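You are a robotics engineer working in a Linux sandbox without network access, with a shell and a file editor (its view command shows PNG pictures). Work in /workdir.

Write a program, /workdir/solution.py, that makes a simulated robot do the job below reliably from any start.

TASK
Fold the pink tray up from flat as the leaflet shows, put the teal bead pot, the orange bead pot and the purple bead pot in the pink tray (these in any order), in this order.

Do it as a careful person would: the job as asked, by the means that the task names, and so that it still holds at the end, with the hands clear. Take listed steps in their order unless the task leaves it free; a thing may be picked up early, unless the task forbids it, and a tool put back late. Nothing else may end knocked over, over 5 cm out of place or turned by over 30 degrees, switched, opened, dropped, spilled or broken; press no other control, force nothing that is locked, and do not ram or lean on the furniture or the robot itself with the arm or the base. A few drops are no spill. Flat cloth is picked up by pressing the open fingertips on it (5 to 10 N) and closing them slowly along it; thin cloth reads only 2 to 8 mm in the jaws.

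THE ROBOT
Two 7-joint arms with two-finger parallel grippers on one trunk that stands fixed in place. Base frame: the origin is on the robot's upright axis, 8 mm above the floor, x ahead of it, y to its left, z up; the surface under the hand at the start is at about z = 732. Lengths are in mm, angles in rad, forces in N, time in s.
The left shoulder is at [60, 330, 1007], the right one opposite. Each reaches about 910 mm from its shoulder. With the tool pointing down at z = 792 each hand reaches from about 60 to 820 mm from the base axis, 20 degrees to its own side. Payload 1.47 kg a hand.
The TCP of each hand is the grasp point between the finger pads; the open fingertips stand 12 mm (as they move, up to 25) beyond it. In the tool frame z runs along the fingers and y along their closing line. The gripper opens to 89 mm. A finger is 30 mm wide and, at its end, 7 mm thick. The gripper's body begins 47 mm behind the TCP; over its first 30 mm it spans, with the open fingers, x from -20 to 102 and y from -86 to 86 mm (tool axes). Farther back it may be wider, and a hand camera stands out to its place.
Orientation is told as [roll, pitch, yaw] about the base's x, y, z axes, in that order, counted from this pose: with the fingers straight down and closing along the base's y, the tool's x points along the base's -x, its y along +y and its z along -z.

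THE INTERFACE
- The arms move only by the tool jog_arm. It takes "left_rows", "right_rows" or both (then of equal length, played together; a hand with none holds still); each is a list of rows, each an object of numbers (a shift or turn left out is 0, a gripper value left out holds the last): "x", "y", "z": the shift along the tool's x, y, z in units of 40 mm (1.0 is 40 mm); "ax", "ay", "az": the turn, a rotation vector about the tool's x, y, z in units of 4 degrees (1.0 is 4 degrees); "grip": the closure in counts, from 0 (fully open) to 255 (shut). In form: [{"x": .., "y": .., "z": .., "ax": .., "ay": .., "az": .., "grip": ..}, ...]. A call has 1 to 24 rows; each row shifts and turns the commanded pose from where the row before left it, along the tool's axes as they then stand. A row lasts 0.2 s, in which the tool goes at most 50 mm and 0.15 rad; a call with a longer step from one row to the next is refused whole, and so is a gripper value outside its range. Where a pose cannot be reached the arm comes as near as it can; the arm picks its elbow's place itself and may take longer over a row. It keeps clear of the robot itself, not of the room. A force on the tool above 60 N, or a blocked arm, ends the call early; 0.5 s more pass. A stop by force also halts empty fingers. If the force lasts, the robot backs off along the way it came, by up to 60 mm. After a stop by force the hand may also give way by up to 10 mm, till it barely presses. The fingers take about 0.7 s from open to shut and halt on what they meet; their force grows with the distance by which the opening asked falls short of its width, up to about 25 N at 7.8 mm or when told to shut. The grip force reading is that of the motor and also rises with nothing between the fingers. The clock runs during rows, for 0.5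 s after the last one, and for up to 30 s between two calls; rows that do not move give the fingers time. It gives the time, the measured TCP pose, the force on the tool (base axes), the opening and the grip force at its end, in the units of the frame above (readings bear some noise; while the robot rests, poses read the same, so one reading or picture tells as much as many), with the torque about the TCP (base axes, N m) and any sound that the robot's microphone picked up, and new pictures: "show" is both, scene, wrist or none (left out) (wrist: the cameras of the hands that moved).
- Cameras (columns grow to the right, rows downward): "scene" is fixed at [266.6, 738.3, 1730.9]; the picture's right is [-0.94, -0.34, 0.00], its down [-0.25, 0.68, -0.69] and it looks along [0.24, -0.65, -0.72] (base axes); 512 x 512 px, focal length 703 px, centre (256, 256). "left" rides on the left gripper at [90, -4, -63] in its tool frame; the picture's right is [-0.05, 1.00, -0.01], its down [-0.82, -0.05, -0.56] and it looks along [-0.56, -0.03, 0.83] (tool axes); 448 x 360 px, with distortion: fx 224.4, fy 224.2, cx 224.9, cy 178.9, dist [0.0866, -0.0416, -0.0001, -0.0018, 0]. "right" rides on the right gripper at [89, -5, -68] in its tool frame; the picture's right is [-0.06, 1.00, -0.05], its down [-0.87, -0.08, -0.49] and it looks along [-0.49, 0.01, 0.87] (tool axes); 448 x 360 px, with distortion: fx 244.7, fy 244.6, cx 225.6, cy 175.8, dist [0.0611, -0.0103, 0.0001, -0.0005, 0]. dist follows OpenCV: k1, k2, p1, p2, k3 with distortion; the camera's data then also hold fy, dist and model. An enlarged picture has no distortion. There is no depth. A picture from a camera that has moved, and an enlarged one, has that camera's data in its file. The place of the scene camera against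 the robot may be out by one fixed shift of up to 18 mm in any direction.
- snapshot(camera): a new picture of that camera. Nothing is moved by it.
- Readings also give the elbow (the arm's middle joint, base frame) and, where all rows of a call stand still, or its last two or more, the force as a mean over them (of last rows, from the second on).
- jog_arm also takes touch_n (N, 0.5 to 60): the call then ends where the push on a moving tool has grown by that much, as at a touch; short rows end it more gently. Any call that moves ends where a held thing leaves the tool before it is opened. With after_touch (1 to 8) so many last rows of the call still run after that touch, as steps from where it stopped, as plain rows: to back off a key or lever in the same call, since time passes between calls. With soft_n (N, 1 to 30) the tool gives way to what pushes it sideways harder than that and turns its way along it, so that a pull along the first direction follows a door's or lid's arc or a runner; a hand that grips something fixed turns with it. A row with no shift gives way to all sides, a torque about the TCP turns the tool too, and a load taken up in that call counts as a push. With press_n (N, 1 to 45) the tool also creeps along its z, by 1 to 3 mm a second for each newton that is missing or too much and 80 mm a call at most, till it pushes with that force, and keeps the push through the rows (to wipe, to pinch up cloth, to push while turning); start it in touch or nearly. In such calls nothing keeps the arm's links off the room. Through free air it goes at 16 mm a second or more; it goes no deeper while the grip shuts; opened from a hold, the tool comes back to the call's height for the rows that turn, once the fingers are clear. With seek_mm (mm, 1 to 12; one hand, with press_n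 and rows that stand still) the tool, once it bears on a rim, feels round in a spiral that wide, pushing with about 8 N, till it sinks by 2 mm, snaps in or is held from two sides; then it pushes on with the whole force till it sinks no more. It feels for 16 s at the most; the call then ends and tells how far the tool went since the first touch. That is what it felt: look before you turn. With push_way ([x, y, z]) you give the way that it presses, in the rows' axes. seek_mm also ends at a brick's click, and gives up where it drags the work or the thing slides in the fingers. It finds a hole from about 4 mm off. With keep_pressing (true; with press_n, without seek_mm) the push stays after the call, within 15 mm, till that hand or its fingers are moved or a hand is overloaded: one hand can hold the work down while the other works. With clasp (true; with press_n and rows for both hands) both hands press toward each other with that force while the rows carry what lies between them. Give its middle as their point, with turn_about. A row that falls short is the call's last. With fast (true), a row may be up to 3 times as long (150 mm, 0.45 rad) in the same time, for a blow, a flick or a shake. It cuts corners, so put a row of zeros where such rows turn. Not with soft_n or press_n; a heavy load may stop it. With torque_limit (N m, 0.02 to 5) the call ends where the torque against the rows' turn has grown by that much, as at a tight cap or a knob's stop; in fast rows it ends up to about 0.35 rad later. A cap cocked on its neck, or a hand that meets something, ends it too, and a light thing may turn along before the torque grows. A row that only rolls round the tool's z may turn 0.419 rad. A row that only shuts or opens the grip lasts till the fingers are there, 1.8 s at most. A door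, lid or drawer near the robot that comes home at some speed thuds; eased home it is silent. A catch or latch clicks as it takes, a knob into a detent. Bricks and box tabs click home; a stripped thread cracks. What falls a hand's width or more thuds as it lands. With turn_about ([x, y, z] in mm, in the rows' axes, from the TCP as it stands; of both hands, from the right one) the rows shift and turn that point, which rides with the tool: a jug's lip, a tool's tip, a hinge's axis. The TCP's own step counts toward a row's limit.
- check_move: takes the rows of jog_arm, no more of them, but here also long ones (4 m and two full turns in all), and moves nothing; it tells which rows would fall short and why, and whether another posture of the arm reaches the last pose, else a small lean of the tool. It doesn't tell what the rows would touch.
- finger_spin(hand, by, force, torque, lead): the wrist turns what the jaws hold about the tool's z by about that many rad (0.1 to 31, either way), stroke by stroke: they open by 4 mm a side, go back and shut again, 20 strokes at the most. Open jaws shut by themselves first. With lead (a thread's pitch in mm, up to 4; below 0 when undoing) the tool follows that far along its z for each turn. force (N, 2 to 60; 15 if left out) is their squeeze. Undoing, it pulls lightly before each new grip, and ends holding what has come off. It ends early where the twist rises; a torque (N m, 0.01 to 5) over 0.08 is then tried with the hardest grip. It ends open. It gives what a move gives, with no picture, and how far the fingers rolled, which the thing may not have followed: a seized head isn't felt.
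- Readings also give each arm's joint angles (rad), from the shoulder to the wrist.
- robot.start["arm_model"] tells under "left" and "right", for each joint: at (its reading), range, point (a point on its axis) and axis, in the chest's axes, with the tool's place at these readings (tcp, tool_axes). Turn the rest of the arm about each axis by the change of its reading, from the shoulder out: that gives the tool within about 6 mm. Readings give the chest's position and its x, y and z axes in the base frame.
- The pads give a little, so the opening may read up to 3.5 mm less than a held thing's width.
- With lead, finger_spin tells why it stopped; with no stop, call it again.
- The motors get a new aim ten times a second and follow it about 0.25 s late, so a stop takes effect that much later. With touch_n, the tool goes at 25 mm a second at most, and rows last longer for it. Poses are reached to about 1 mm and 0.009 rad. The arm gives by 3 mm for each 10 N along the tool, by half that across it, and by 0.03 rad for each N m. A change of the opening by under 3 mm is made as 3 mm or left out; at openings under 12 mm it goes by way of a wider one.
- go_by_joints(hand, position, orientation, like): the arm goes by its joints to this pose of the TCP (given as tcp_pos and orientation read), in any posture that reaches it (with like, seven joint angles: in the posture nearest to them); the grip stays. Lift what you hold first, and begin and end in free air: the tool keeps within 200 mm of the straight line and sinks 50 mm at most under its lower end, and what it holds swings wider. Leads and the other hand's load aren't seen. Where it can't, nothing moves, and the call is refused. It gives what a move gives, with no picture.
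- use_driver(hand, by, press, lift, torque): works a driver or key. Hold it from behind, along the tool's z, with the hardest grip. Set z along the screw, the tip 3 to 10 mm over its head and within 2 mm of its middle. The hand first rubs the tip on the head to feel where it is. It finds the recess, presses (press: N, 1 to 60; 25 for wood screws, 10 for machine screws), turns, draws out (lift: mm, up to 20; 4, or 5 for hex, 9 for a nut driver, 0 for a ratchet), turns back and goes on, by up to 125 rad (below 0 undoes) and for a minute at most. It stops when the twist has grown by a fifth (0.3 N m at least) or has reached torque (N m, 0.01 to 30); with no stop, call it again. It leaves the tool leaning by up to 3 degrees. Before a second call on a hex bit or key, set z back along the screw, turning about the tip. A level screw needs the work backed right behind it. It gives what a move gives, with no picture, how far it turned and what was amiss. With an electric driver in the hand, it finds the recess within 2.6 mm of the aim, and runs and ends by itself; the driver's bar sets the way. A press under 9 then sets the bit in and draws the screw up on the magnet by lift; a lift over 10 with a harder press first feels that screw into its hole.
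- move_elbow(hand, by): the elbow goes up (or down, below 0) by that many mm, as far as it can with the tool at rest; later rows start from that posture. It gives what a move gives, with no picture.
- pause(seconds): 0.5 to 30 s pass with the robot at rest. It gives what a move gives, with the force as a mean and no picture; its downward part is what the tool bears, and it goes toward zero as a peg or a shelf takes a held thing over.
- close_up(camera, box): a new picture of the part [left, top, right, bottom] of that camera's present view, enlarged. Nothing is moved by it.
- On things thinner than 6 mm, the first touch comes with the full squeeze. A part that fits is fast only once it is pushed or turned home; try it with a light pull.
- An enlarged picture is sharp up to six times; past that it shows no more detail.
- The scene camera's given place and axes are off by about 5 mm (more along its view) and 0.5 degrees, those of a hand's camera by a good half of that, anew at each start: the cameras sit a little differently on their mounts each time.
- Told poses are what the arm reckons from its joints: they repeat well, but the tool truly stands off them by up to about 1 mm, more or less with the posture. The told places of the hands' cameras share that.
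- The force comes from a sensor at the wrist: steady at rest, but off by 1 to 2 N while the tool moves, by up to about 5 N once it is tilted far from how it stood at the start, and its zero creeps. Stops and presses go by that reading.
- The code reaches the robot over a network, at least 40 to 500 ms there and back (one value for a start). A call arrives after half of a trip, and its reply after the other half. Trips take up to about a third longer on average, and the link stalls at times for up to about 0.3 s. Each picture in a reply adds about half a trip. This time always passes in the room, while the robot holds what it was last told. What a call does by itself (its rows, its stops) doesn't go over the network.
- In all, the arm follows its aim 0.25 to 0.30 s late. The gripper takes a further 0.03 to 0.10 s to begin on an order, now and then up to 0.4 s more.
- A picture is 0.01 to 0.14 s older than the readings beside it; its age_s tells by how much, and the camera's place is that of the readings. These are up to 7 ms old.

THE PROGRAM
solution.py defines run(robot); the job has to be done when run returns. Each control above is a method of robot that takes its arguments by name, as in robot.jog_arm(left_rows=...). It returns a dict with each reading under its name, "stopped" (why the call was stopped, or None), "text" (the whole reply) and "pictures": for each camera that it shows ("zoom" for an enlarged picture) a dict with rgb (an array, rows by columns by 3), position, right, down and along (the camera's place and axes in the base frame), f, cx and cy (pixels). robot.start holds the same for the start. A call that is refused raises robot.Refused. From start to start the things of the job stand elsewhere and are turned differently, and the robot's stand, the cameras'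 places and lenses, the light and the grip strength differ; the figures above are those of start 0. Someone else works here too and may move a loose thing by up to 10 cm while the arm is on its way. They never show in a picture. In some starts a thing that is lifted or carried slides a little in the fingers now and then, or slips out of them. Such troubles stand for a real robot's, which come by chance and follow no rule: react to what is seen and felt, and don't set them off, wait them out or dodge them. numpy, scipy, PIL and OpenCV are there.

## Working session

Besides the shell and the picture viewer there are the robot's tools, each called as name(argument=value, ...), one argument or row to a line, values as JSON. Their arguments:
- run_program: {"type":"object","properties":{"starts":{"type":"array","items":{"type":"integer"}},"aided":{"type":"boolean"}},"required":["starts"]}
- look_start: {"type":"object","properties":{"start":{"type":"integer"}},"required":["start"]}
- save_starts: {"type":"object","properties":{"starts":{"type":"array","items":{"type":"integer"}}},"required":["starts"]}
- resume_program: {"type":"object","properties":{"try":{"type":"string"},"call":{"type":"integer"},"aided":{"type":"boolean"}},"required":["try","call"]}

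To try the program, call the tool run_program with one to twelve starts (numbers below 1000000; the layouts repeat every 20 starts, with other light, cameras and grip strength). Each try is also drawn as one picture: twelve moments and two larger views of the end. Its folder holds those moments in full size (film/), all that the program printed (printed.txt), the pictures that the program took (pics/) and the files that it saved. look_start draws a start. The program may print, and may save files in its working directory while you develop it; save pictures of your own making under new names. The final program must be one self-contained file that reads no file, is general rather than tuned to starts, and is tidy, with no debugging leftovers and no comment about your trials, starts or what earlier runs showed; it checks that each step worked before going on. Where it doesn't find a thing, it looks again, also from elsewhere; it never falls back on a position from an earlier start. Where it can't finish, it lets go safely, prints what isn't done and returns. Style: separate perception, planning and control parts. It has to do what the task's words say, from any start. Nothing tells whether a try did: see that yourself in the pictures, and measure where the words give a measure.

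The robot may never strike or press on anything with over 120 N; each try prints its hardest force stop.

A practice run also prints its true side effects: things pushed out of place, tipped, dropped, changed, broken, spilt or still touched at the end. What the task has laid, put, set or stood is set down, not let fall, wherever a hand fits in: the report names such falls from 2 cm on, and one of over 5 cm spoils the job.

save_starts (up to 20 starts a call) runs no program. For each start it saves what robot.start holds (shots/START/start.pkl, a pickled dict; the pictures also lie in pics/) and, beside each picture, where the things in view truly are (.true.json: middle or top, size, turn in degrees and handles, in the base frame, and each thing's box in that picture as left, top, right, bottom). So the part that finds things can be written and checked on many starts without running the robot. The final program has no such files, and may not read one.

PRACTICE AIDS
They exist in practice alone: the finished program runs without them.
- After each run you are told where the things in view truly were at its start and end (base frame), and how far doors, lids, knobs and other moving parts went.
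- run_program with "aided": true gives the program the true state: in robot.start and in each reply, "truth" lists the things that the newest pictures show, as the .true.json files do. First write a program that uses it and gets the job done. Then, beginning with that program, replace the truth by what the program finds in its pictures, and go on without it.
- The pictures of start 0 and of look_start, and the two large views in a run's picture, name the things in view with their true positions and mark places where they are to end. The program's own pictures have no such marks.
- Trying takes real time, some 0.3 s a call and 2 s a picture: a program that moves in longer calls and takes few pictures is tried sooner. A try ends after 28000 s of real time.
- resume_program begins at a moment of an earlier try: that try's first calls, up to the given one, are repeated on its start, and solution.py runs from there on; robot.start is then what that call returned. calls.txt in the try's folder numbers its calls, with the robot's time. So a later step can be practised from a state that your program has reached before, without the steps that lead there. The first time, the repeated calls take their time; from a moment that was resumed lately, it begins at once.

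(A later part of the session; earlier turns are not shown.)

```bash
cd /workdir && wc -l src/*.py && cat src/g_job.py
```

```text
  108 src/a_base.py
  256 src/b_see.py
  185 src/c_see.py
  294 src/d_plan.py
  168 src/e_plan.py
  133 src/f_arms.py
  539 src/g_job.py
 1683 total

class Job:
    """The steps of the job, each of which checks that it worked."""
    TABLE_GUESS = 735.0              # only starts the search; the table's height is then felt
    HOLD_ANGLE = 86.0

    def __init__(self, robot):
        self.arms = Arms(robot)
        self.tray = self.table = self.board = self.views = None
        self.holds = {}              # the grip of each hand that holds a long wall
        self.lids = {}               # where the pots that are still to be packed were last seen
        self.packed = {}             # where the others stand, in the tray's frame
        self.taken_at = None         # where the right hand took the pot that it is carrying

    # ---- looking ----

    def travel(self, goals):
        self.arms.travel(goals, self.tray.frame.z + 150)

    def observe(self, hands, creases=()):
        """Updates the tray from what these hands see; if need be they look again from higher up."""
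        for height in (None, 200, 280):
            if height:
                self.travel({hand: lookout(self.tray.frame, hand, height) for hand in hands})
            self.views = [self.arms.view(hand) for hand in hands]
            tray = track_tray(self.tray, self.views, creases)
            if tray:
                self.tray = tray
                return
        raise Failure('the tray is not to be seen')

    def look(self, hands, creases=()):
        self.travel({hand: lookout(self.tray.frame, hand) for hand in hands})
        self.observe(hands, creases)

    def approach(self, poses_for):
        """Brings the hands to their poses at the tray, following it if it is moved meanwhile."""
        for tolerance in (8, 8, 10, 14, 20, 30):
            frame = self.tray.frame
            goals = poses_for(frame)
            self.travel(goals)
            self.observe(list(goals))
            if frame.gap(self.tray.frame) < tolerance:
                self.travel(poses_for(self.tray.frame))
                return self.tray.frame
        raise Failure('the tray does not stay in one place')

    def expect(self, angles):
        self.tray = self.tray.changed(angles)

    def feel_level(self, hand, pose, depth, force=3.0):
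        """Lowers the hand from the pose onto what is under it, and tells how far down that was."""
        self.arms.move({hand: [pose]}, step=15)
        if not self.arms.lower(hand, depth, force):
            raise Failure(f'the {NAME[hand]} hand felt nothing under it')
        return pose.p[2] - self.arms.pose(hand).p[2]

    def find_work(self):
        """Finds the blank and feels the table's height through it."""
        self.arms.go_home()
        for shift in ((0, 0, 0), (100, 60, -40), (-80, -60, 0)):
            self.arms.move({hand: [HOME[hand]._replace(p=HOME[hand].p + shift)] for hand in HANDS})
            self.tray = find_blank([self.arms.view(hand) for hand in HANDS], self.TABLE_GUESS)
            if self.tray:
                break
        else:
            raise Failure('the flat tray is not to be seen')
        frame = self.approach(lambda frame: {LEFT: base_pose(frame, 130)})
        drop = self.feel_level(LEFT, base_pose(frame, 25), 56)
        self.tray = self.tray.changed(frame=frame._replace(z=frame.z + 25 - drop - CARD))
        self.survey()

    def survey(self):
        """Calibrates the cameras on the blank, and maps the table round it."""
        for _ in range(3):
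            views = []
            for swing in (90, 35, -20):
                self.travel(survey_poses(self.tray.frame, swing))
                views += [self.arms.view(hand) for hand in HANDS]
            first, last = (track_tray(self.tray, pair) for pair in (views[:2], views[-2:]))
            self.tray = last or self.tray
            if first and last and first.frame.gap(last.frame) < 12:
                break
        else:
            raise Failure('the flat tray could not be measured')
        self.tray = fit_tray(self.tray, views, mounts=list(self.arms.mounts.values()))
        self.table = TableMap(self.tray, views)
        self.board = find_board(self.table, views, self.tray.frame.z)

    # ---- making room ----

    def slide_blank(self, plan):
        """Slides the blank by two opposite notches; plan gives their diagonal and the way from a frame."""
        def hover(frame):
            diagonal = plan(frame)[0]
            return {hand: notch_pose(frame, hand, diagonal, 70, 5) for hand in HANDS}

        start = self.approach(hover)
        diagonal, frames = plan(start)
        level = {hand: 6 - self.feel_level(hand, notch_pose(start, hand, diagonal, 6, 5), 14) - 1 for hand in HANDS}
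        way = [start] + [Frame(*values) for leg in zip([start] + frames, frames) for values in np.linspace(*leg, 9)[1:]]
        self.arms.move({hand: [notch_pose(frame, hand, diagonal, level[hand]) for frame in way] for hand in HANDS}, step=8)
        self.arms.move({hand: [notch_pose(way[-1], hand, diagonal, level[hand] + lift, 5) for lift in (0, 8, 60)]
                        for hand in HANDS})
        self.tray = self.tray.changed(frame=way[-1])
        self.look(HANDS)

    def sight_board(self):
        views = self.views_round(self.board.middle, wide=True)
        self.board = find_board(self.table, views, self.tray.frame.z) or self.board

    def free_blank(self):
        """Draws the blank out from under the board, and pushes the board back if it came along."""
        def plan(frame):
            clear = pull_from_under(self.board, frame) or frame
            return plan_slide(self.table, frame, clear)[0], [clear]

        home = board_end(self.board, self.tray.frame)
        self.slide_blank(plan)
        for _ in range(3):
            self.travel({LEFT: watch_pose(self.tray.frame)})
            self.sight_board()
            end = board_end(self.board, self.tray.frame)
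            if home.from_base(end.origin)[0] > -8:
                return
            self.travel({LEFT: base_pose(self.tray.frame, 60), RIGHT: board_pusher(end, 12, 70)})
            self.feel_level(LEFT, base_pose(self.tray.frame, 8), 16)
            self.arms.press(LEFT, 12)
            self.arms.move({RIGHT: [board_pusher(end, 12, 5)]}, step=15)
            self.arms.move({RIGHT: [board_pusher(home, 0, 5), board_pusher(home, 6, 5)]}, step=5)
            self.arms.ease_off(LEFT)
            self.look(HANDS)
        raise Failure('the board could not be pushed back to its place')

    def place_blank(self):
        """Brings the blank to where there is room to fold it."""
        goal = choose_workplace(self.table, self.tray.frame)
        for _ in range(6):
            if pull_from_under(self.board, self.tray.frame):
                self.free_blank()
            elif self.tray.frame.gap(goal) > 14:
                self.slide_blank(lambda frame: plan_slide(self.table, frame, goal))
            else:
                return
        raise Failure('the flat tray could not be slid to a free place')

    # ---- long walls ----

    def turn_page(self):
        """Creases the far wall a little, which leaves the near wall in the air."""
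        start = self.tray.frame
        peel = Peel(self.approach(lambda frame: {LEFT: Peel(frame).pin(50), RIGHT: Peel(frame).first(50, -8)}))
        if start.gap(peel.frame) > 14:
            return
        self.feel_level(LEFT, peel.pin(9), 16)
        self.arms.press(LEFT, 4)
        level = 6 - self.feel_level(RIGHT, peel.first(6, -8), 14)
        peel = Peel(peel.frame._replace(z=peel.frame.z + level))
        self.arms.move({RIGHT: peel.butt()}, step=2)
        self.arms.move({RIGHT: peel.walk()}, step=2)
        self.arms.press(LEFT, 15)
        self.arms.move({RIGHT: peel.turn()}, step=12)
        self.tray = self.tray.changed({'page': 30, ('wall', FAR): 0}, self.tray.frame.shifted(Peel.SHOVE, 0))
        self.travel({RIGHT: lookout(self.tray.frame, RIGHT, 200)})
        self.observe([RIGHT], ['page'])

    def grip_wall(self, hand, grip, path):
        """Follows the path onto the hand's wall and shuts on it; tells whether card is in the jaws."""
        self.travel({hand: path[0]})
        self.arms.move({hand: path[1:]}, step=12)
        if 0.8 < self.arms.grip(hand, 0) < 5:
            self.holds[hand] = grip
            return True
        self.arms.grip(hand, path[0].width)
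        self.arms.move({hand: path[::-1]})
        return False

    def let_go(self, hand):
        if self.holds.pop(hand, None):
            self.arms.grip(hand, 34)
            self.arms.reach({hand: [backed(self.arms.aim[hand], 60)]}, step=20)
            self.expect({('wall', hand): 72})
            self.travel({hand: lookout(self.tray.frame, hand)})

    def still_holds(self, hand):
        if self.arms.width(hand) < 0.8:
            self.let_go(hand)
        return hand in self.holds

    def crease_wall(self, hand, start, top):
        grip = self.holds[hand]
        self.arms.move({hand: grip.swing(start, top)})
        self.arms.move({hand: grip.swing(top, self.HOLD_ANGLE)})
        self.expect({('wall', hand): self.HOLD_ANGLE})

    def take_wall(self, hand, tilt):
        """Takes the tray by this hand's wall; then the other hand lets go. Gives the wall's angle."""
        def grip(frame):
            return WallGrip(frame, hand, tilt, 90 * hand)

        def path(frame):
            return grip(frame).approach(self.tray['wall', hand], steepness, 30)

        steepness = 60 if hand == LEFT else 80
        for _ in range(3):
            self.look([hand], LONG_CREASES)
            frame = self.tray.frame if self.holds else self.approach(lambda frame: {hand: path(frame)[0]})
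            if self.grip_wall(hand, grip(frame), path(frame)):
                self.expect({('wall', hand): max(self.tray['wall', hand], steepness)})
                self.let_go(-hand)
                return self.tray['wall', hand]
        raise Failure(f'the {NAME[hand]} hand could not grip a long wall')

    def start_long_creases(self):
        """Bends both long walls up a little, and tells whether the right hand then holds the near one."""
        self.place_blank()
        self.turn_page()
        page, grip = self.tray['page'], WallGrip(self.tray.frame, RIGHT, 0, 90)
        gripped = page > 18 and self.grip_wall(RIGHT, grip, grip.approach(page, 50, 44, page))
        self.arms.ease_off(LEFT)
        self.travel({LEFT: lookout(self.tray.frame, LEFT)})
        self.expect({'page': 0, ('wall', FAR): page})
        if gripped:
            self.arms.move({RIGHT: [grip.at(90 - 40 * share, page=page * share) for share in (0.66, 0.33, 0)]}, step=10)
            self.tray = self.tray.changed(frame=draw_back(self.table, self.tray.frame))
            grip.frame = self.tray.frame
            self.arms.move({RIGHT: [grip.at(90)]}, step=8)
            self.crease_wall(RIGHT, 90, 105)
        return self.still_holds(RIGHT)

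    def fold_long_walls(self):
        if not any(self.start_long_creases() for _ in range(5)):
            raise Failure('the edge of the flat tray could not be lifted')
        slack = [LEFT, RIGHT]
        for top in (136, 141, 144):
            for hand in slack:
                self.crease_wall(hand, self.take_wall(hand, 22), top)
            self.let_go(slack[-1])
            self.look(HANDS, LONG_CREASES)
            slack = [hand for hand in (LEFT, RIGHT) if self.tray['wall', hand] < 62]
            if not slack:
                return
        raise Failure('a long wall does not stay up')

    # ---- ears and ends ----

    def hold(self, hand):
        if not self.still_holds(hand):
            angle = self.take_wall(hand, 6)
            self.arms.move({hand: self.holds[hand].swing(angle, self.HOLD_ANGLE)})
            self.expect({('wall', hand): self.HOLD_ANGLE})

    def fold_ears(self, end):
        ears = [('ear', wall, end) for wall in WALLS]
        for _ in range(4):
            self.hold(-end)
            self.look([end], [('wall', end), *ears])
            open_ears = [ear for ear in ears if self.tray[ear] < 40]
            if not open_ears:
                return
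            for ear in open_ears:
                path = ear_path(self.tray, *ear[1:], 158)
                self.arms.move({end: [raised(path[0], 50)]})
                self.arms.move({end: path + path[:-9:-1] + [raised(path[-8], 50)]}, step=15)
                self.expect({ear: 83})
        raise Failure(f'an ear at the {NAME[end]} end does not stay folded')

    def raise_end(self, end):
        for _ in range(4):
            self.hold(-end)
            self.look([end], [('outer', end)])
            if self.tray['outer', end] > 28:
                return
            fold, grip = EndFold(self.tray.frame, end), self.holds[-end]
            self.travel({end: fold.reach_under()[0]})
            tipping = [grip.tipped(self.HOLD_ANGLE, pitch) for pitch in fold.PITCHES]
            self.arms.move({-end: tipping})
            self.arms.move({end: fold.reach_under()[1:]}, step=8)
            self.arms.move({-end: tipping[::-1], end: fold.prop()}, step=4)
            self.arms.move({end: fold.stand_up()}, step=8)
            self.expect({('outer', end): 42})
        raise Failure(f'the {NAME[end]} end could not be raised')

    def square_walls(self):
        """The left hand draws the far wall up by its ear, and then holds the tray down by both left ears.

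        The walls stay a little short of upright, or the ends would not pass between them.
        """
        for _ in range(3):
            self.hold(RIGHT)
            self.look([LEFT], LONG_CREASES)
            frame, angles = self.tray.frame, np.linspace(self.tray['wall', FAR], self.HOLD_ANGLE, 6)
            self.travel({LEFT: ear_clamp(frame, angles[0], 45)})
            level = 8 - self.feel_level(LEFT, ear_clamp(frame, angles[0], 8), 16, 2)
            self.arms.move({LEFT: [ear_clamp(frame, angle, level - 1.5) for angle in angles]}, step=2)
            self.arms.move({LEFT: [ear_clamp(frame, angles[-1], level - 3.5)]}, step=1)
            self.let_go(RIGHT)
            self.expect(dict.fromkeys(LONG_CREASES, self.HOLD_ANGLE))
            self.observe([RIGHT], LONG_CREASES)
            if min(self.tray[crease] for crease in LONG_CREASES) > 78:
                return
            self.arms.ease_off(LEFT)
        raise Failure('the long walls could not be held square')

    def roll_end(self, end, sprung):
        """Rolls the end over its ears and squeezes its tabs to their slots; gives how far it then stands out."""
        if not sprung:
            self.expect({('outer', end): 35, ('roll', end): 0})
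            self.look([end], [('outer', end)])
        fold = EndFold(self.tray.frame, end)
        path = fold.gather() if sprung else fold.push_upright(self.tray['outer', end])
        self.travel({end: path[0]})
        self.arms.move({end: path[1:]}, step=9)
        self.arms.move({end: fold.roll()[2:] if sprung else fold.bend_rim() + fold.roll()}, step=4)
        self.arms.move({end: [fold.astride(5.7, 12, 0)]}, step=2)
        for _ in range(3):
            self.arms.grip(end, 18)
            self.arms.move({end: [fold.astride(7, 5, 18)]}, step=3)
            self.arms.move({end: [fold.astride(inset, 5, 0) for inset in (6, 4.5, 3, 3)]})
            if self.arms.grip(end, 0) < 7.5:
                break
        self.arms.move({end: [fold.astride(3, 0, 0)]}, step=2)      # so the opening pads drag the tabs down
        self.arms.grip(end, 18)
        self.arms.grip(end, OPEN)
        self.expect({('outer', end): 90, ('roll', end): 90, **{('ear', wall, end): 90 for wall in WALLS}})
        self.arms.move({end: [fold.astride(RIM, 75, width) for width in (OPEN, 0, 0, 0)]}, step=20)
        return find_overhang(self.arms.view(end), self.tray.frame, end)

    def press_tabs_home(self, end):
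        """Presses on the top of the end, ever harder, and tells whether both tabs clicked."""
        self.feel_level(end, EndFold(self.tray.frame, end).astride(RIM, 56, 0), 14)
        for force in (6, 9, 12, 15, 19, 24, 30, 37, 45):
            self.arms.press(end, force)
            if self.arms.clicks >= 2:
                break
        self.arms.ease_off(end)
        return self.arms.clicks >= 2

    def close_end(self, end):
        overhang, self.arms.clicks = FLAP, 0
        for _ in range(4):
            overhang = self.roll_end(end, sprung=overhang < 55)
            if overhang < 10 and self.press_tabs_home(end):
                return
        raise Failure(f'the tabs of the {NAME[end]} end do not click home')

    def close_ends(self):
        self.square_walls()
        self.close_end(RIGHT)
        fold = EndFold(self.tray.frame, RIGHT)
        self.arms.move({RIGHT: [fold.astride(RIM / 2, height, 30) for height in (85, 15)]}, step=10)
        if self.arms.grip(RIGHT, 0) < 4:
            raise Failure('the right hand could not grip the locked end')
        self.arms.ease_off(LEFT)
        self.close_end(LEFT)
        nearer, grip = filling_place(self.tray.frame), self.arms.aim[RIGHT]
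        self.arms.move({RIGHT: [grip._replace(p=grip.p + nearer.origin - self.tray.frame.origin)]}, step=8)
        self.tray = self.tray.changed(frame=nearer)
        self.arms.grip(RIGHT, 45)
        self.check_ends()

    def check_ends(self):
        self.look(HANDS, [('outer', end) for end in HANDS])
        if min(self.tray['outer', end] for end in HANDS) < 80:
            raise Failure('an end sprang open again')

    # ---- pots ----

    def views_from(self, poses):
        views = []
        for pose in poses:
            self.travel({RIGHT: pose})
            views.append(self.arms.view(RIGHT))
        return views

    def views_round(self, spot, wide):
        return self.views_from(pot_lookouts(vec(*spot[:2], self.tray.frame.z + BOARD + POT_HEIGHT), wide))

    def sight_pots(self, colours, near, reach, views=None):
        """Notes the lids of those pots that are within reach of near."""
        table_z, views = self.tray.frame.z, views or self.views_round(near, wide=reach > 150)
        for colour in colours:
            lid = find_lid(colour, views, near, reach, (table_z + 30, table_z + 54))
            if lid is None:
                self.lids.pop(colour, None)
            else:
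                self.lids[colour] = lid

    def search_pots(self):
        """Looks over the table till it is known where each pot is."""
        for near in pot_search_places(self.board, self.tray.frame):
            missing = [colour for colour in COLOURS if colour not in {**self.lids, **self.packed}]
            if missing:
                self.sight_pots(missing, near, 260)

    def standing_pots(self):
        return [*self.lids.values(), *map(self.tray.frame.to_base, self.packed.values())]

    def pick_pot(self, colour):
        """Takes the pot from above, and tells whether it is in the jaws."""
        self.sight_pots([colour], self.lids[colour], 130)
        for _ in range(3):
            if colour not in self.lids:
                return False
            lid = self.lids.pop(colour)
            heading = pot_heading(lid, self.standing_pots(), self.tray.frame)
            self.arms.move({RIGHT: [pot_pose(lid, heading, height, 68) for height in (45, 20)]})
            seen = find_lid(colour, [self.arms.view(RIGHT)], lid, 130, (lid[2], lid[2]))
            if seen is not None and np.linalg.norm(seen - lid) < 5:
                break
            self.sight_pots([colour], lid, 130)
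        else:
            return False
        blocked = self.arms.lower(RIGHT, 44, 6)
        return not blocked and self.arms.grip(RIGHT, 0) > POT_RADIUS

    def holds_pot(self):
        return self.arms.width(RIGHT) > POT_RADIUS

    def set_pot_down(self, colour):
        """Carries the pot to a free place in the tray and stands it there, unless it slips out on the way."""
        blocked = []
        for _ in range(5):
            frame, start = self.tray.frame, self.arms.aim[RIGHT]._replace(width=None)
            lid = free_place(frame, self.standing_pots() + blocked)
            above = pot_pose(lid, 90 + frame.yaw, 40)
            self.arms.move({RIGHT: [raised(start, above.p[2] - start.p[2]), above]}, step=25)
            seen = track_tray(self.tray, [self.arms.view(hand) for hand in HANDS])
            if seen and frame.gap(seen.frame) > 12:
                self.tray = seen
                continue
            landed = self.holds_pot() and self.arms.lower(RIGHT, 72)
            if not self.holds_pot():
                return
            if landed and above.p[2] - self.arms.pose(RIGHT).p[2] > 40:
                self.arms.grip(RIGHT, self.arms.width(RIGHT) + 16)
                self.packed[colour] = frame.from_base(lid)
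                return
            blocked.append(lid)
        raise Failure(f'the {colour} pot does not come down on the floor of the tray')

    def shift_pot(self, path):
        """Takes a pot at the path's first pose, and puts it down under the last."""
        self.travel({RIGHT: raised(path[0], 55)._replace(width=64)})
        if not self.arms.lower(RIGHT, 55, 6) and self.arms.grip(RIGHT, 0) > POT_RADIUS:
            self.arms.reach({RIGHT: path[1:]}, step=15)
            if self.holds_pot():
                self.arms.lower(RIGHT, 70)
            self.arms.grip(RIGHT, 64)
        self.arms.reach({RIGHT: [raised(self.arms.aim[RIGHT], 70)]}, step=15)

    def examine_pot(self, colour):
        """How the pot stands or lies, seen from high up and then from close by; None if it isn't found."""
        spot = self.tray.frame.to_base((0, -180, 0))
        for height, reach in ((280, 300), (125, 70)):
            pot = find_pot(colour, self.views_from(pot_circuit(spot, height)), self.table, self.board, spot, reach)
            if not pot:
                return None
            spot = vec(*pot.middle[:2], spot[2])
        return pot

    def stand_pot(self, colour):
        """Looks for a pot that got away, and stands it on its foot if it has fallen over."""
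        frame = self.tray.frame
        berth = righting_place(self.table, frame)
        for _ in range(6):
            pot = self.examine_pot(colour)
            if not pot or pot.axis[2] > 0.5:
                return
            ready = np.linalg.norm((pot.middle - berth)[:2]) < 25 and abs(bearing_of(pot.axis)) < 25
            self.shift_pot(tipping_path(pot) if ready else laying_path(pot, berth, self.standing_pots(), frame))

    def check_pots(self):
        """Looks into the tray; a pot that is not seen standing in it counts as unpacked again."""
        self.check_ends()
        self.sight_pots(COLOURS, self.tray.frame.origin, 150, self.views)
        inside = [colour for colour, lid in self.lids.items() if in_tray(self.tray.frame, lid)]
        self.packed = {colour: self.tray.frame.from_base(self.lids.pop(colour)) for colour in inside}

    def pack_pot(self, colour):
        if self.pick_pot(colour):
            self.taken_at = self.arms.pose(RIGHT)
            self.set_pot_down(colour)
            self.taken_at = None
        self.lids.pop(colour, None)
        self.arms.reach({RIGHT: [raised(self.arms.aim[RIGHT], 70)]}, step=20)

    def pack_pots(self):
        missing = COLOURS
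        for _ in range(9):
            self.travel({LEFT: watch_pose(self.tray.frame)})
            self.search_pots()
            colour = max(self.lids, key=lambda colour: self.lids[colour][1], default=missing[0])
            if colour in self.lids:
                self.pack_pot(colour)
            if colour not in self.packed:
                self.stand_pot(colour)
            if len(self.packed) == len(COLOURS):
                self.check_pots()
            missing = [colour for colour in COLOURS if colour not in self.packed]
            if not missing:
                return
        raise Failure('not standing in the tray: ' + ', '.join(f'the {colour} pot' for colour in missing))

    # ---- the whole job ----

    def steps(self):
        return [('find the flat tray', self.find_work),
                ('fold up the long walls', self.fold_long_walls),
                ('fold in the left ears', lambda: self.fold_ears(LEFT)),
                ('fold in the right ears', lambda: self.fold_ears(RIGHT)),
                ('raise the right end', lambda: self.raise_end(RIGHT)),
                ('raise the left end', lambda: self.raise_end(LEFT)),
                ('roll the ends over and lock them', self.close_ends),
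                ('put the pots in', self.pack_pots)]

    def withdraw(self):
        """Puts back a pot that is still held, lets go of the card, and lifts both hands away."""
        self.arms.aim = {hand: self.arms.pose(hand) for hand in HANDS}
        if self.taken_at and self.holds_pot():
            self.travel({RIGHT: raised(self.taken_at, 45)})
            self.arms.lower(RIGHT, 55)
        for hand in HANDS:
            self.arms.grip(hand, min(self.arms.width(hand) + 25, OPEN))
        self.arms.reach({hand: [backed(self.arms.aim[hand], 50)] for hand in HANDS})


def run(robot):
    job = Job(robot)
    steps = job.steps()
    try:
        while steps:
            steps[0][1]()
            steps.pop(0)
        print('The tray is folded and the three pots are in it.')
    except (Failure, robot.Refused) as problem:
        print(f'Stopped: {problem}. Not done: ' + '; '.join(name for name, _ in steps) + '.')
        with suppress(Failure, robot.Refused):
            job.withdraw()
```

```bash
cd /workdir && cat src/a_base.py src/c_see.py src/e_plan.py
```

```text
"""Folds the pink roll-end tray from its flat blank and packs the three bead pots into it.

The file has four parts: shared geometry, perception, planning and control.
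Lengths are in mm, angles in degrees and forces in N. The tray's frame has its origin on the
table under the middle of the base, x across the tray (away from the robot) and y along it.
"""
import re
from collections import namedtuple
from contextlib import suppress
from itertools import product

import cv2
import numpy as np
from scipy import ndimage
from scipy.optimize import minimize
from scipy.spatial.transform import Rotation
from scipy.stats import theilslopes

# ======================================================================================
# Geometry
# ======================================================================================

LEFT, RIGHT = 1, -1                  # a hand, and the end of the tray on that hand's side
FAR, NEAR = 1, -1                    # the tray's long walls
HANDS = (RIGHT, LEFT)
WALLS = (NEAR, FAR)
LONG_CREASES = [('wall', wall) for wall in WALLS]
NAME = {LEFT: 'left', RIGHT: 'right'}

CARD = 1.5                           # thickness of the card
WALL_X, END_Y, EAR_Y = 58.5, 96.0, 93.5      # where the creases round the base lie
WALL, RIM, INNER = 46.0, 5.0, 44.0   # long and outer walls, top of an end, inner wall
FLAP = WALL + RIM + INNER            # an end flap when it is straight
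EAR = [(0, 1.5), (48, 1.5), (54, 6), (54, 29), (30, 42.5), (0, 44.5)]     # an ear's outline

BOARD = 12.0                         # thickness of the board under the pots
POT_HEIGHT, POT_RADIUS = 35.0, 22.0
POT_SPACING = 54.0                   # from pot to pot in the tray
COLOURS = ('teal', 'orange', 'purple')

SHOULDER = np.array([60.0, 330.0, 1007.0])   # the left one; the right is its mirror image
OPEN = 88.9                          # widest opening of a gripper
FINGER_HALF = 15.0                   # half the width of a finger

Pose = namedtuple('Pose', 'p R width', defaults=[None])


def vec(*values):
    return np.array(values, float)


def sin(angle):
    return np.sin(np.radians(angle))


def cos(angle):
    return np.cos(np.radians(angle))


def rot_x(angle):
    return np.array([[1, 0, 0], [0, cos(angle), -sin(angle)], [0, sin(angle), cos(angle)]])


def rot_y(angle):
    return np.array([[cos(angle), 0, sin(angle)], [0, 1, 0], [-sin(angle), 0, cos(angle)]])


def rot_z(angle):
    return np.array([[cos(angle), -sin(angle), 0], [sin(angle), cos(angle), 0], [0, 0, 1]])


def bearing_of(way):
    return np.degrees(np.arctan2(way[1], way[0]))


def wrap(angle, period=360.0):
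    return (angle + period / 2) % period - period / 2


class Frame(namedtuple('Frame', 'x y z yaw')):
    """An upright frame in the robot's base frame."""

    @property
    def origin(self):
        return vec(self.x, self.y, self.z)

    def to_base(self, points):
        return np.asarray(points, float) @ rot_z(self.yaw).T + self.origin

    def from_base(self, points):
        return (np.asarray(points, float) - self.origin) @ rot_z(self.yaw)

    def shifted(self, x, y):
        return Frame(*self.to_base((x, y, 0)), self.yaw)

    def turned(self, angle):
        return self._replace(yaw=self.yaw + angle)

    def gap(self, other):
        """How far the ends of the tray would lie apart in the two frames."""
        turn = np.radians(wrap(self.yaw - other.yaw, 180))
        return np.hypot(self.x - other.x, self.y - other.y) + END_Y * abs(turn)


class Failure(Exception):
    """A step did not work."""



class TableMap:
    """How far each spot of the table is from the things on it, and from its near edge."""
    CORNER, SIZE, CELL = vec(100, -400), vec(900, 1000), 3.0

    def __init__(self, blank, views):
        grid = table_grid(*zip(self.CORNER, self.CORNER + self.SIZE), blank.frame.z, self.CELL)
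        seen, bare = np.zeros((2, *grid.shape[:2]))
        for view in views:
            pixels = view.project(grid)
            seen += view.sample(~ndimage.binary_dilation(view.dark, iterations=4), pixels)
            bare += view.sample(self._bare_table(blank, view), pixels)
        free = ndimage.median_filter(bare > np.maximum(0.4 * seen, 0.5), 7)
        edge = np.where(free.any(axis=0), free.argmax(axis=0), 0)
        middle = int((blank.frame.y - self.CORNER[1]) / self.CELL)
        columns = np.arange(middle - 50, middle + 50)
        slope, offset, *_ = theilslopes(edge[columns], columns)
        inset = (np.arange(len(free))[:, None] - offset - slope * np.arange(len(edge))) * self.CELL
        taken = ~free & (inset > 12)
        self.inset = inset
        self.distance = (ndimage.distance_transform_edt(~taken) - ndimage.distance_transform_edt(taken)) * self.CELL

    @staticmethod
    def _bare_table(blank, view):
        """The blank, and the even grey areas that border on it."""
        slope = ndimage.gaussian_gradient_magnitude(np.log(view.rgb.sum(axis=2)), 1.0)
        areas, _ = ndimage.label((slope < 0.012) & ~view.dark & (np.hypot(view.redness, view.blueness) < 0.14))
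        card = blank.silhouette(view) > 0
        border = areas[ndimage.binary_dilation(card, iterations=10) & ~card & (areas > 0)]
        table = np.isin(areas, np.flatnonzero(np.bincount(border, minlength=1) > 0.15 * len(border)))
        card = ndimage.binary_dilation(card, iterations=2) & ~view.wood & ~view.dark
        return cv2.morphologyEx((table | card).astype(np.uint8), cv2.MORPH_CLOSE, np.ones((9, 9)))

    def _read(self, field, points):
        cells = (np.asarray(points)[..., :2] - self.CORNER) / self.CELL
        return ndimage.map_coordinates(field, np.moveaxis(cells, -1, 0), order=1, mode='nearest')

    def to_things(self, points):
        return self._read(self.distance, points)

    def to_edge(self, points):
        return self._read(self.inset, points)


Board = namedtuple('Board', 'middle axis half_length half_width')


def largest_area(mask):
    areas, count = ndimage.label(mask)
    return areas == 1 + np.bincount(areas.ravel())[1:].argmax() if count else mask


def find_board(table, views, table_z):
    """The wooden board that the pots stand on; None if it isn't in the views."""
    grid = table_grid((150, 900), (-520, 300), table_z + BOARD, 2.0)
    votes = 0
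    for view in views:
        votes = votes + view.sample(1.0 * view.wood - 1.0 * (view.neutral | view.pink), view.project(grid))
    wood = ndimage.binary_opening((votes > 0.5) & (table.to_edge(grid) > 8), iterations=2)
    points = grid[largest_area(ndimage.binary_closing(wood, iterations=12))][:, :2]
    if len(points) < 1500:
        return None
    middle, sides, angle = cv2.minAreaRect(points.astype(np.float32))
    angle += 90 * (sides[1] > sides[0])
    return Board(vec(*middle, table_z), vec(cos(angle % 180), sin(angle % 180), 0), max(sides) / 2, min(sides) / 2)


def label_tint(view, colour):
    """How strongly each pixel has the colour of that pot's label, and where the hue is right."""
    red, blue = view.redness, view.blueness
    if colour == 'teal':
        return -red, (blue > 0.5 * red) & (blue < -0.4 * red) & ~view.dark
    if colour == 'purple':
        return 1.4 * blue, (red > 0.3 * blue) & (red < 1.6 * blue) & ~view.dark
    return (red - blue) / 2, view.wood & (view.rgb[..., 0] > 0.8 * view.table_level)


def tinted_spots(tints, views, near, reach, heights):
    """The spots most like a label: one for each strength of tint, since wood is a weak orange too."""
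    distance = np.hypot(*np.mgrid[-24:25:2, -24:25:2])
    label, rim = distance < 16, (distance > 20) & (distance < 24)
    best = dict.fromkeys((0.22, 0.3, 0.38, 0.46), (0.3, None))
    for height in np.arange(heights[0], heights[1] + 1, 3.0):
        grid = table_grid(near[0] + vec(-reach, reach), near[1] + vec(-reach, reach), height, 2.0)
        samples, seen = [], 0
        for view, tint in zip(views, tints):
            pixels = view.project(grid)
            samples.append(view.sample(tint, pixels))
            seen = seen + view.sample(~view.dark, pixels)
        for level in best:
            cover = (np.array(samples) > level).sum(axis=0) / np.maximum(seen, 1)
            score = cv2.filter2D(cover, -1, label / label.sum() - rim / rim.sum(), borderType=cv2.BORDER_REPLICATE)
            if score.max() > best[level][0]:
                best[level] = (score.max(), grid[np.unravel_index(score.argmax(), score.shape)])
    return [spot for _, spot in best.values() if spot is not None]


def fit_label(tints, views, spot, heights):
    """The middle of the level circle near the spot across which the tint drops, and by how much it does all round."""
    spokes = np.array([(cos(angle), sin(angle), 0) for angle in range(0, 360, 8)])

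    def middle(circle):
        return vec(*circle[:2], np.clip(circle[2], *heights))

    def drops(circle, margin):
        rings = middle(circle) + (np.clip(circle[3], 14, 21) + vec(margin, -margin))[:, None, None] * spokes
        for view, tint in zip(views, tints):
            pixels = view.project(rings)
            yield from np.diff(view.sample(tint, pixels), axis=0)[0][view.sample(~view.dark, pixels[1]) > 0.5]

    starts = [np.r_[spot, radius] + np.vstack([np.zeros(4), np.eye(4)]) for radius in (16, 18)]
    fits = [minimize(lambda circle: -np.tanh(4 * vec(*drops(circle, 1.2))).sum(), start[0], method='Nelder-Mead',
                     options={'initial_simplex': start, 'xatol': 0.1, 'fatol': 0.05}) for start in starts]
    circle = min(fits, key=lambda fit: fit.fun).x
    edge = list(drops(circle, 1.8))
    return middle(circle), np.percentile(edge, 25) if len(edge) > 30 else 0.0


def find_lid(colour, views, near, reach, heights):
    """The middle of that pot's lid, within reach of near and between the heights; None if it isn't there."""
    tints, hues = zip(*(label_tint(view, colour) for view in views))
    spots = tinted_spots(np.multiply(tints, hues), views, near, reach, heights)
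    lid, edge = max((fit_label(tints, views, spot, heights) for spot in spots), key=lambda fit: fit[1], default=(None, 0))
    return lid if edge > 0.06 else None


Pot = namedtuple('Pot', 'middle axis')       # the axis points to the lid

# Rings of a pot's surface: radius, height over its middle, width, and facing down (-1), out (0) or up (1)
COLOURED_RINGS = ([(19, z, 6, 0) for z in (-14, -8, -2, 4)] + [(radius, -17, 6.5, -1) for radius in (3, 9.5, 16)]
                  + [(radius, 17, 5.5, 1) for radius in (3, 8.5, 14)])
SILVER_RINGS = [(20, 11, 4.5, 0), (20, 15, 4.5, 0), (19.5, 17, 3, 1)]


def pot_patches(rings, axis):
    """Patches along the rings: their places from the pot's middle, their normals and their areas."""
    radius, height, width, side, angle = np.array([(*ring, angle) for ring in rings for angle in range(0, 360, 15)]).T
    outward, up = np.stack([cos(angle), sin(angle), 0 * angle]), vec(0, 0, 1)[:, None]
    turn = rot_z(bearing_of(axis)) @ rot_y(np.degrees(np.arccos(axis[2])))
    points, normals = radius * outward + height * up, (side == 0) * outward + side * up
    return (turn @ points).T, (turn @ normals).T, radius * width * np.radians(15)


def pot_votes(view, colour):
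    """How much each pixel speaks for the pot's colour, and how much for the silver of its lid."""
    tint, hue = (view.redness - 0.22, view.wood) if colour == 'orange' else label_tint(view, colour)
    coloured = np.clip((ndimage.grey_closing(tint * hue, 5) - 0.16) / 0.1, -1, 1)
    silver = np.clip((0.22 - np.hypot(view.redness, view.blueness)) / 0.1, -1, 0.5)
    may_hide = np.where(view.dark, 0, np.where(view.pink, 0.4, 1))
    return np.maximum(coloured, -may_hide), silver * may_hide


def fit_pot(votes, views, spot):
    """How the pot near a spot of the table stands or lies, on the table or the board, and how well that fits."""
    def best_place(pot, reach, cell):
        middles = pot.middle + table_grid((-reach, reach + 1), (-reach, reach + 1), 0, cell).reshape(-1, 3)
        parts, score = [pot_patches(rings, pot.axis) for rings in (COLOURED_RINGS, SILVER_RINGS)], 0
        for view, images in zip(views, votes):
            sight = view.placement()[0] - pot.middle
            for image, (points, normals, areas) in zip(images, parts):
                facing = normals @ sight / np.linalg.norm(sight)
                weights = areas * (facing - 0.35)        # at a flat angle the pot only mirrors the ground
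                score = score + view.sample(image, view.project(middles[:, None] + points[weights > 0])) @ weights[weights > 0]
        return pot._replace(middle=middles[score.argmax()]), score.max() / len(views)

    axes = [vec(0, 0, 1), vec(0, 0, -1)] + [vec(cos(angle), sin(angle), 0) for angle in range(0, 360, 20)]
    guesses = [Pot(spot + vec(0, 0, floor + 20 - 3 * abs(axis[2])), axis) for floor in (0, BOARD) for axis in axes]
    pot, _ = max((best_place(guess, 21, 3.0) for guess in guesses), key=lambda fit: fit[1])
    guesses = [pot._replace(axis=rot_z(turn) @ pot.axis) for turn in range(-16, 17, 4)]
    return max((best_place(guess, 4, 1.0) for guess in guesses), key=lambda fit: fit[1])


def find_pot(colour, views, table, board, near, reach):
    """That pot, whichever way up it is, on the board or the free table within reach of near; None if it isn't there."""
    votes = [pot_votes(view, colour) for view in views]
    grid = table_grid(near[0] + vec(-reach, reach), near[1] + vec(-reach, reach), near[2], 2.0)
    cover = np.median([ndimage.gaussian_filter(view.sample(coloured.clip(0), view.project(grid + (0, 0, 30))), 5)
                       for view, (coloured, _) in zip(views, votes)], axis=0)
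    possible = (table.to_things(grid) > 0) & (table.to_edge(grid) > 10)
    if board:
        offsets = Frame(*board.middle, bearing_of(board.axis)).from_base(grid)[..., :2]
        possible |= np.all(np.abs(offsets) < vec(board.half_length, board.half_width) + 25, axis=-1)
    blobs = (cover - ndimage.gaussian_filter(cover, 15)) * possible
    pot, score = fit_pot(votes, views, grid[np.unravel_index(blobs.argmax(), blobs.shape)])
    return pot if blobs.max() > 0.1 and score > 50 else None

def blank_outline():
    """Points round the flat blank."""
    quarter = [(104.5, 0), (104.5, 60), (102, 123), (88, 148), (54, 191), (0, 191)]
    half = quarter + [(-x, y) for x, y in quarter[::-1]]
    return np.array([(x, y, 0) for x, y in half] + [(-x, -y, 0) for x, y in half])


def shortfall(needed, room):
    return np.maximum(needed - room, 0)


def choose_workplace(table, frame):
    """A place for folding that both hands reach well, with room round it for the leaning hands."""
    room = ([(190, y, 0) for y in range(-100, 161, 40)]
            + [(x, y, 0) for x in range(-120, 121, 20) for y in (-235, -205, -175, -140, 180, 220)])
    footing = [(-122, -100, 0), (-112, 150, 0)]
    x, y = np.meshgrid(np.arange(360, 621, 4.0), np.arange(0, 281, 4.0))
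    shifts = np.stack([x.ravel(), y.ravel(), np.zeros(x.size)], -1)
    options = []
    for yaw in range(-12, 13, 2):
        turned = Frame(0, 0, frame.z, yaw)
        cost = (shortfall(0, table.to_things(turned.to_base(room) + shifts[:, None])).max(axis=1) * 10
                + shortfall(0, table.to_edge(turned.to_base(footing) + shifts[:, None])).max(axis=1) * 20
                + np.linalg.norm(shifts[:, :2] - (470, 60), axis=1) + 2 * abs(yaw))
        options.append((cost.min(), Frame(*shifts[cost.argmin(), :2], frame.z, yaw)))
    return min(options)[1]


def plan_slide(table, start, goal):
    """The diagonal to hold the blank by, and the frames to slide it through, clear of other things."""
    def cost(diagonal, frames):
        total = 0.0
        for first, last in zip([start] + frames, frames):
            for values in np.linspace(first, last, 8):
                frame = Frame(*values)
                fingers = frame.to_base([(hand * diagonal * 70, hand * y, 0) for hand in HANDS for y in (152, 182)])
                risk = (shortfall(12, table.to_things(frame.to_base(blank_outline()))).max()
                        + shortfall(25, table.to_things(fingers)).max() + 2 * shortfall(10, table.to_edge(fingers)).max())
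                total += (1 + risk ** 2 / 4) * (first.gap(last) + 10)
        return total

    change = np.subtract(goal, start)
    options = [(diagonal, [Frame(*(start + change * (x, y, 0, turn) + vec(0, detour, 0, 0))), goal])
               for diagonal, x, y, turn, detour in product((1, -1), (0, 0.5, 1), (0.5, 1), (0, 0.5, 1), (0, 40))]
    return min(options, key=lambda option: cost(*option))


def board_end(board, frame):
    """A frame on the end of the board that is nearer the tray, with its x along the board."""
    way = board.axis * np.sign((board.middle - frame.origin) @ board.axis)
    return Frame(*(board.middle - board.half_length * way), bearing_of(way))


def pull_from_under(board, frame):
    """Where the blank is clear of the board when it is drawn out along it; None if it is clear now."""
    if not board:
        return None
    end = board_end(board, frame)
    flaps = [(x, y, 0) for x in range(-56, 57, 8) for y in (-193, -170, -147, 147, 170, 193)]
    depth, across, _ = end.from_base(frame.to_base(np.vstack([flaps, blank_outline()]))).T
    under = (depth > 0) & (np.abs(across) < board.half_width - 3)
    if not under.any():
        return None
    return frame._replace(yaw=end.yaw).shifted(-depth[under].max() - 15, 0)._replace(yaw=frame.yaw)


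def board_pusher(end, standoff, height):
    """Both fingers side by side before the board's end."""
    return place(end, (-standoff, 0, height), upright(0), 36, fingertips(36) + vec(FINGER_HALF, 0, 0))


def draw_back(table, frame):
    """A place in easier reach, which the tray can have once no finger needs the table in front of it."""
    for distance in np.arange(min(frame.x - 470, 60), 0, -10):
        nearer = frame.shifted(-distance, 0)
        if table.to_things(nearer.to_base(blank_outline())).min() > 8:
            return nearer
    return frame


def filling_place(frame):
    """The tray drawn into the space that its right flap has left, till the right hand reaches all of it."""
    for distance in range(0, 91, 10):
        nearer = frame.shifted(0, -distance)
        if np.hypot(*(nearer.to_base((0, POT_SPACING, 0)) - SHOULDER * (1, RIGHT, 1))[:2]) < 680:
            break
    return nearer


def watch_pose(frame):
    """Where the left hand keeps the tray in view while the right hand fills it."""
    return place(frame._replace(yaw=0), (-20, 340, 260), upright(90), OPEN)


def pot_pose(lid, heading, height, width=None):
    """The fingertips that high over the middle of a pot's lid."""
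    return place(Frame(*lid, 0), (0, 0, height), upright(heading), width, fingertips(2 * POT_RADIUS))


def pot_lookouts(spot, wide):
    """Two poses from which the right hand's camera sees a spot well from different sides."""
    return [pot_pose(spot + vec(0, offset, 0), 90, height, 68)
            for offset, height in (((170, 200), (30, 230)) if wide else ((120, 110), (0, 90)))]


def pot_search_places(board, frame):
    """Spots to look for pots round, the likeliest first."""
    places = [frame.origin + vec(x, y, 0) for x, y in ((0, -200), (0, 0), (60, -380), (-100, -380))]
    return [board.middle] + places if board else places


def beyond_walls(frame, points):
    """How far points lie outside the folded tray; below zero, inside it."""
    return (np.abs(frame.from_base(points)[..., :2]) - (WALL_X, END_Y)).max(axis=-1)


def in_tray(frame, lid):
    return beyond_walls(frame, lid) < -12


def pot_heading(lid, others, frame, headings=(90, 105, 75, 120, 60, 135, 45, 30, 15, 0)):
    """The hand's heading for a pot, at which the fingers come down well away from other pots and the tray."""
    def room(heading):
        fingers = lid + np.array([(x, y, 0) for x in (-15, 0, 15) for y in (-42, -28, 28, 42)]) @ upright(heading).T
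        to_walls = beyond_walls(frame, fingers)
        to_pots = [np.linalg.norm((fingers - other)[:, :2], axis=1).min() - POT_RADIUS for other in others]
        return min(18, *to_pots, *(-to_walls if in_tray(frame, lid) else to_walls))
    return max(headings, key=room)


def free_place(frame, lids):
    """Where the next pot's lid is to come: in a row along the tray, or else wherever there is room."""
    places = frame.to_base([(x, y * POT_SPACING, CARD + POT_HEIGHT) for x in (0, -14, 14) for y in (1, 0, -1, 0.5, -0.5)])
    return max(places, key=lambda place: min([np.linalg.norm((place - lid)[:2]) for lid in lids] + [50]))


def pot_circuit(spot, height):
    """Poses from which the right hand's camera sees a spot of the table from three sides."""
    return [pot_pose(spot, heading, height, OPEN) for heading in (-70, 50, 170)]


def righting_place(table, frame):
    """A spot beside the tray with room for the right hand to tip a fallen pot onto its foot."""
    def cost(spot):
        fingers = spot + np.array([(x, y, 0) for x in (-25, 25) for y in (-42, 0, 42)])
        body = spot + np.array([(-65, -85, 0), (-65, 85, 0), (135, -30, 0), (135, 30, 0)])
        return (3 * shortfall(5, table.to_things(fingers)).max() + shortfall(0, table.to_things(body)).max()
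                + 3 * shortfall(20, table.to_edge(fingers)).max()
                + 3 * shortfall(5, beyond_walls(frame, np.vstack([fingers, body]))).max()
                + 0.1 * np.linalg.norm(frame.from_base(spot) - (0, -185, 0)))
    return min(frame.to_base(table_grid((-100, 101), (-240, -139), 0, 10.0).reshape(-1, 3)), key=cost)


def laying_path(pot, berth, others, frame):
    """Takes a fallen pot across or by its faces, and brings it over the berth with its lid away from the robot."""
    bearing = bearing_of(pot.axis)
    heading = pot_heading(pot.middle, others, frame, [wrap(bearing + turn - 55, 180) + 55 for turn in (0, 90)])
    return [pot_pose(pot.middle, heading, -8), pot_pose(vec(*pot.middle[:2], frame.z), heading, 70),
            pot_pose(berth, heading - bearing, 70)]


def tipping_path(pot):
    """Takes a pot across with the hand leaning one way, and leans it the other way, so that its far side comes up."""
    frame, pads = Frame(*pot.middle, bearing_of(pot.axis)), fingertips(2 * POT_RADIUS) - (0, 0, 6)
    return [place(frame, (0, 0, lift), rot_y(-lean) @ upright(0), None, pads)
            for lean, lift in ((-28, 0), (-28, 20), (55, 20))]
```

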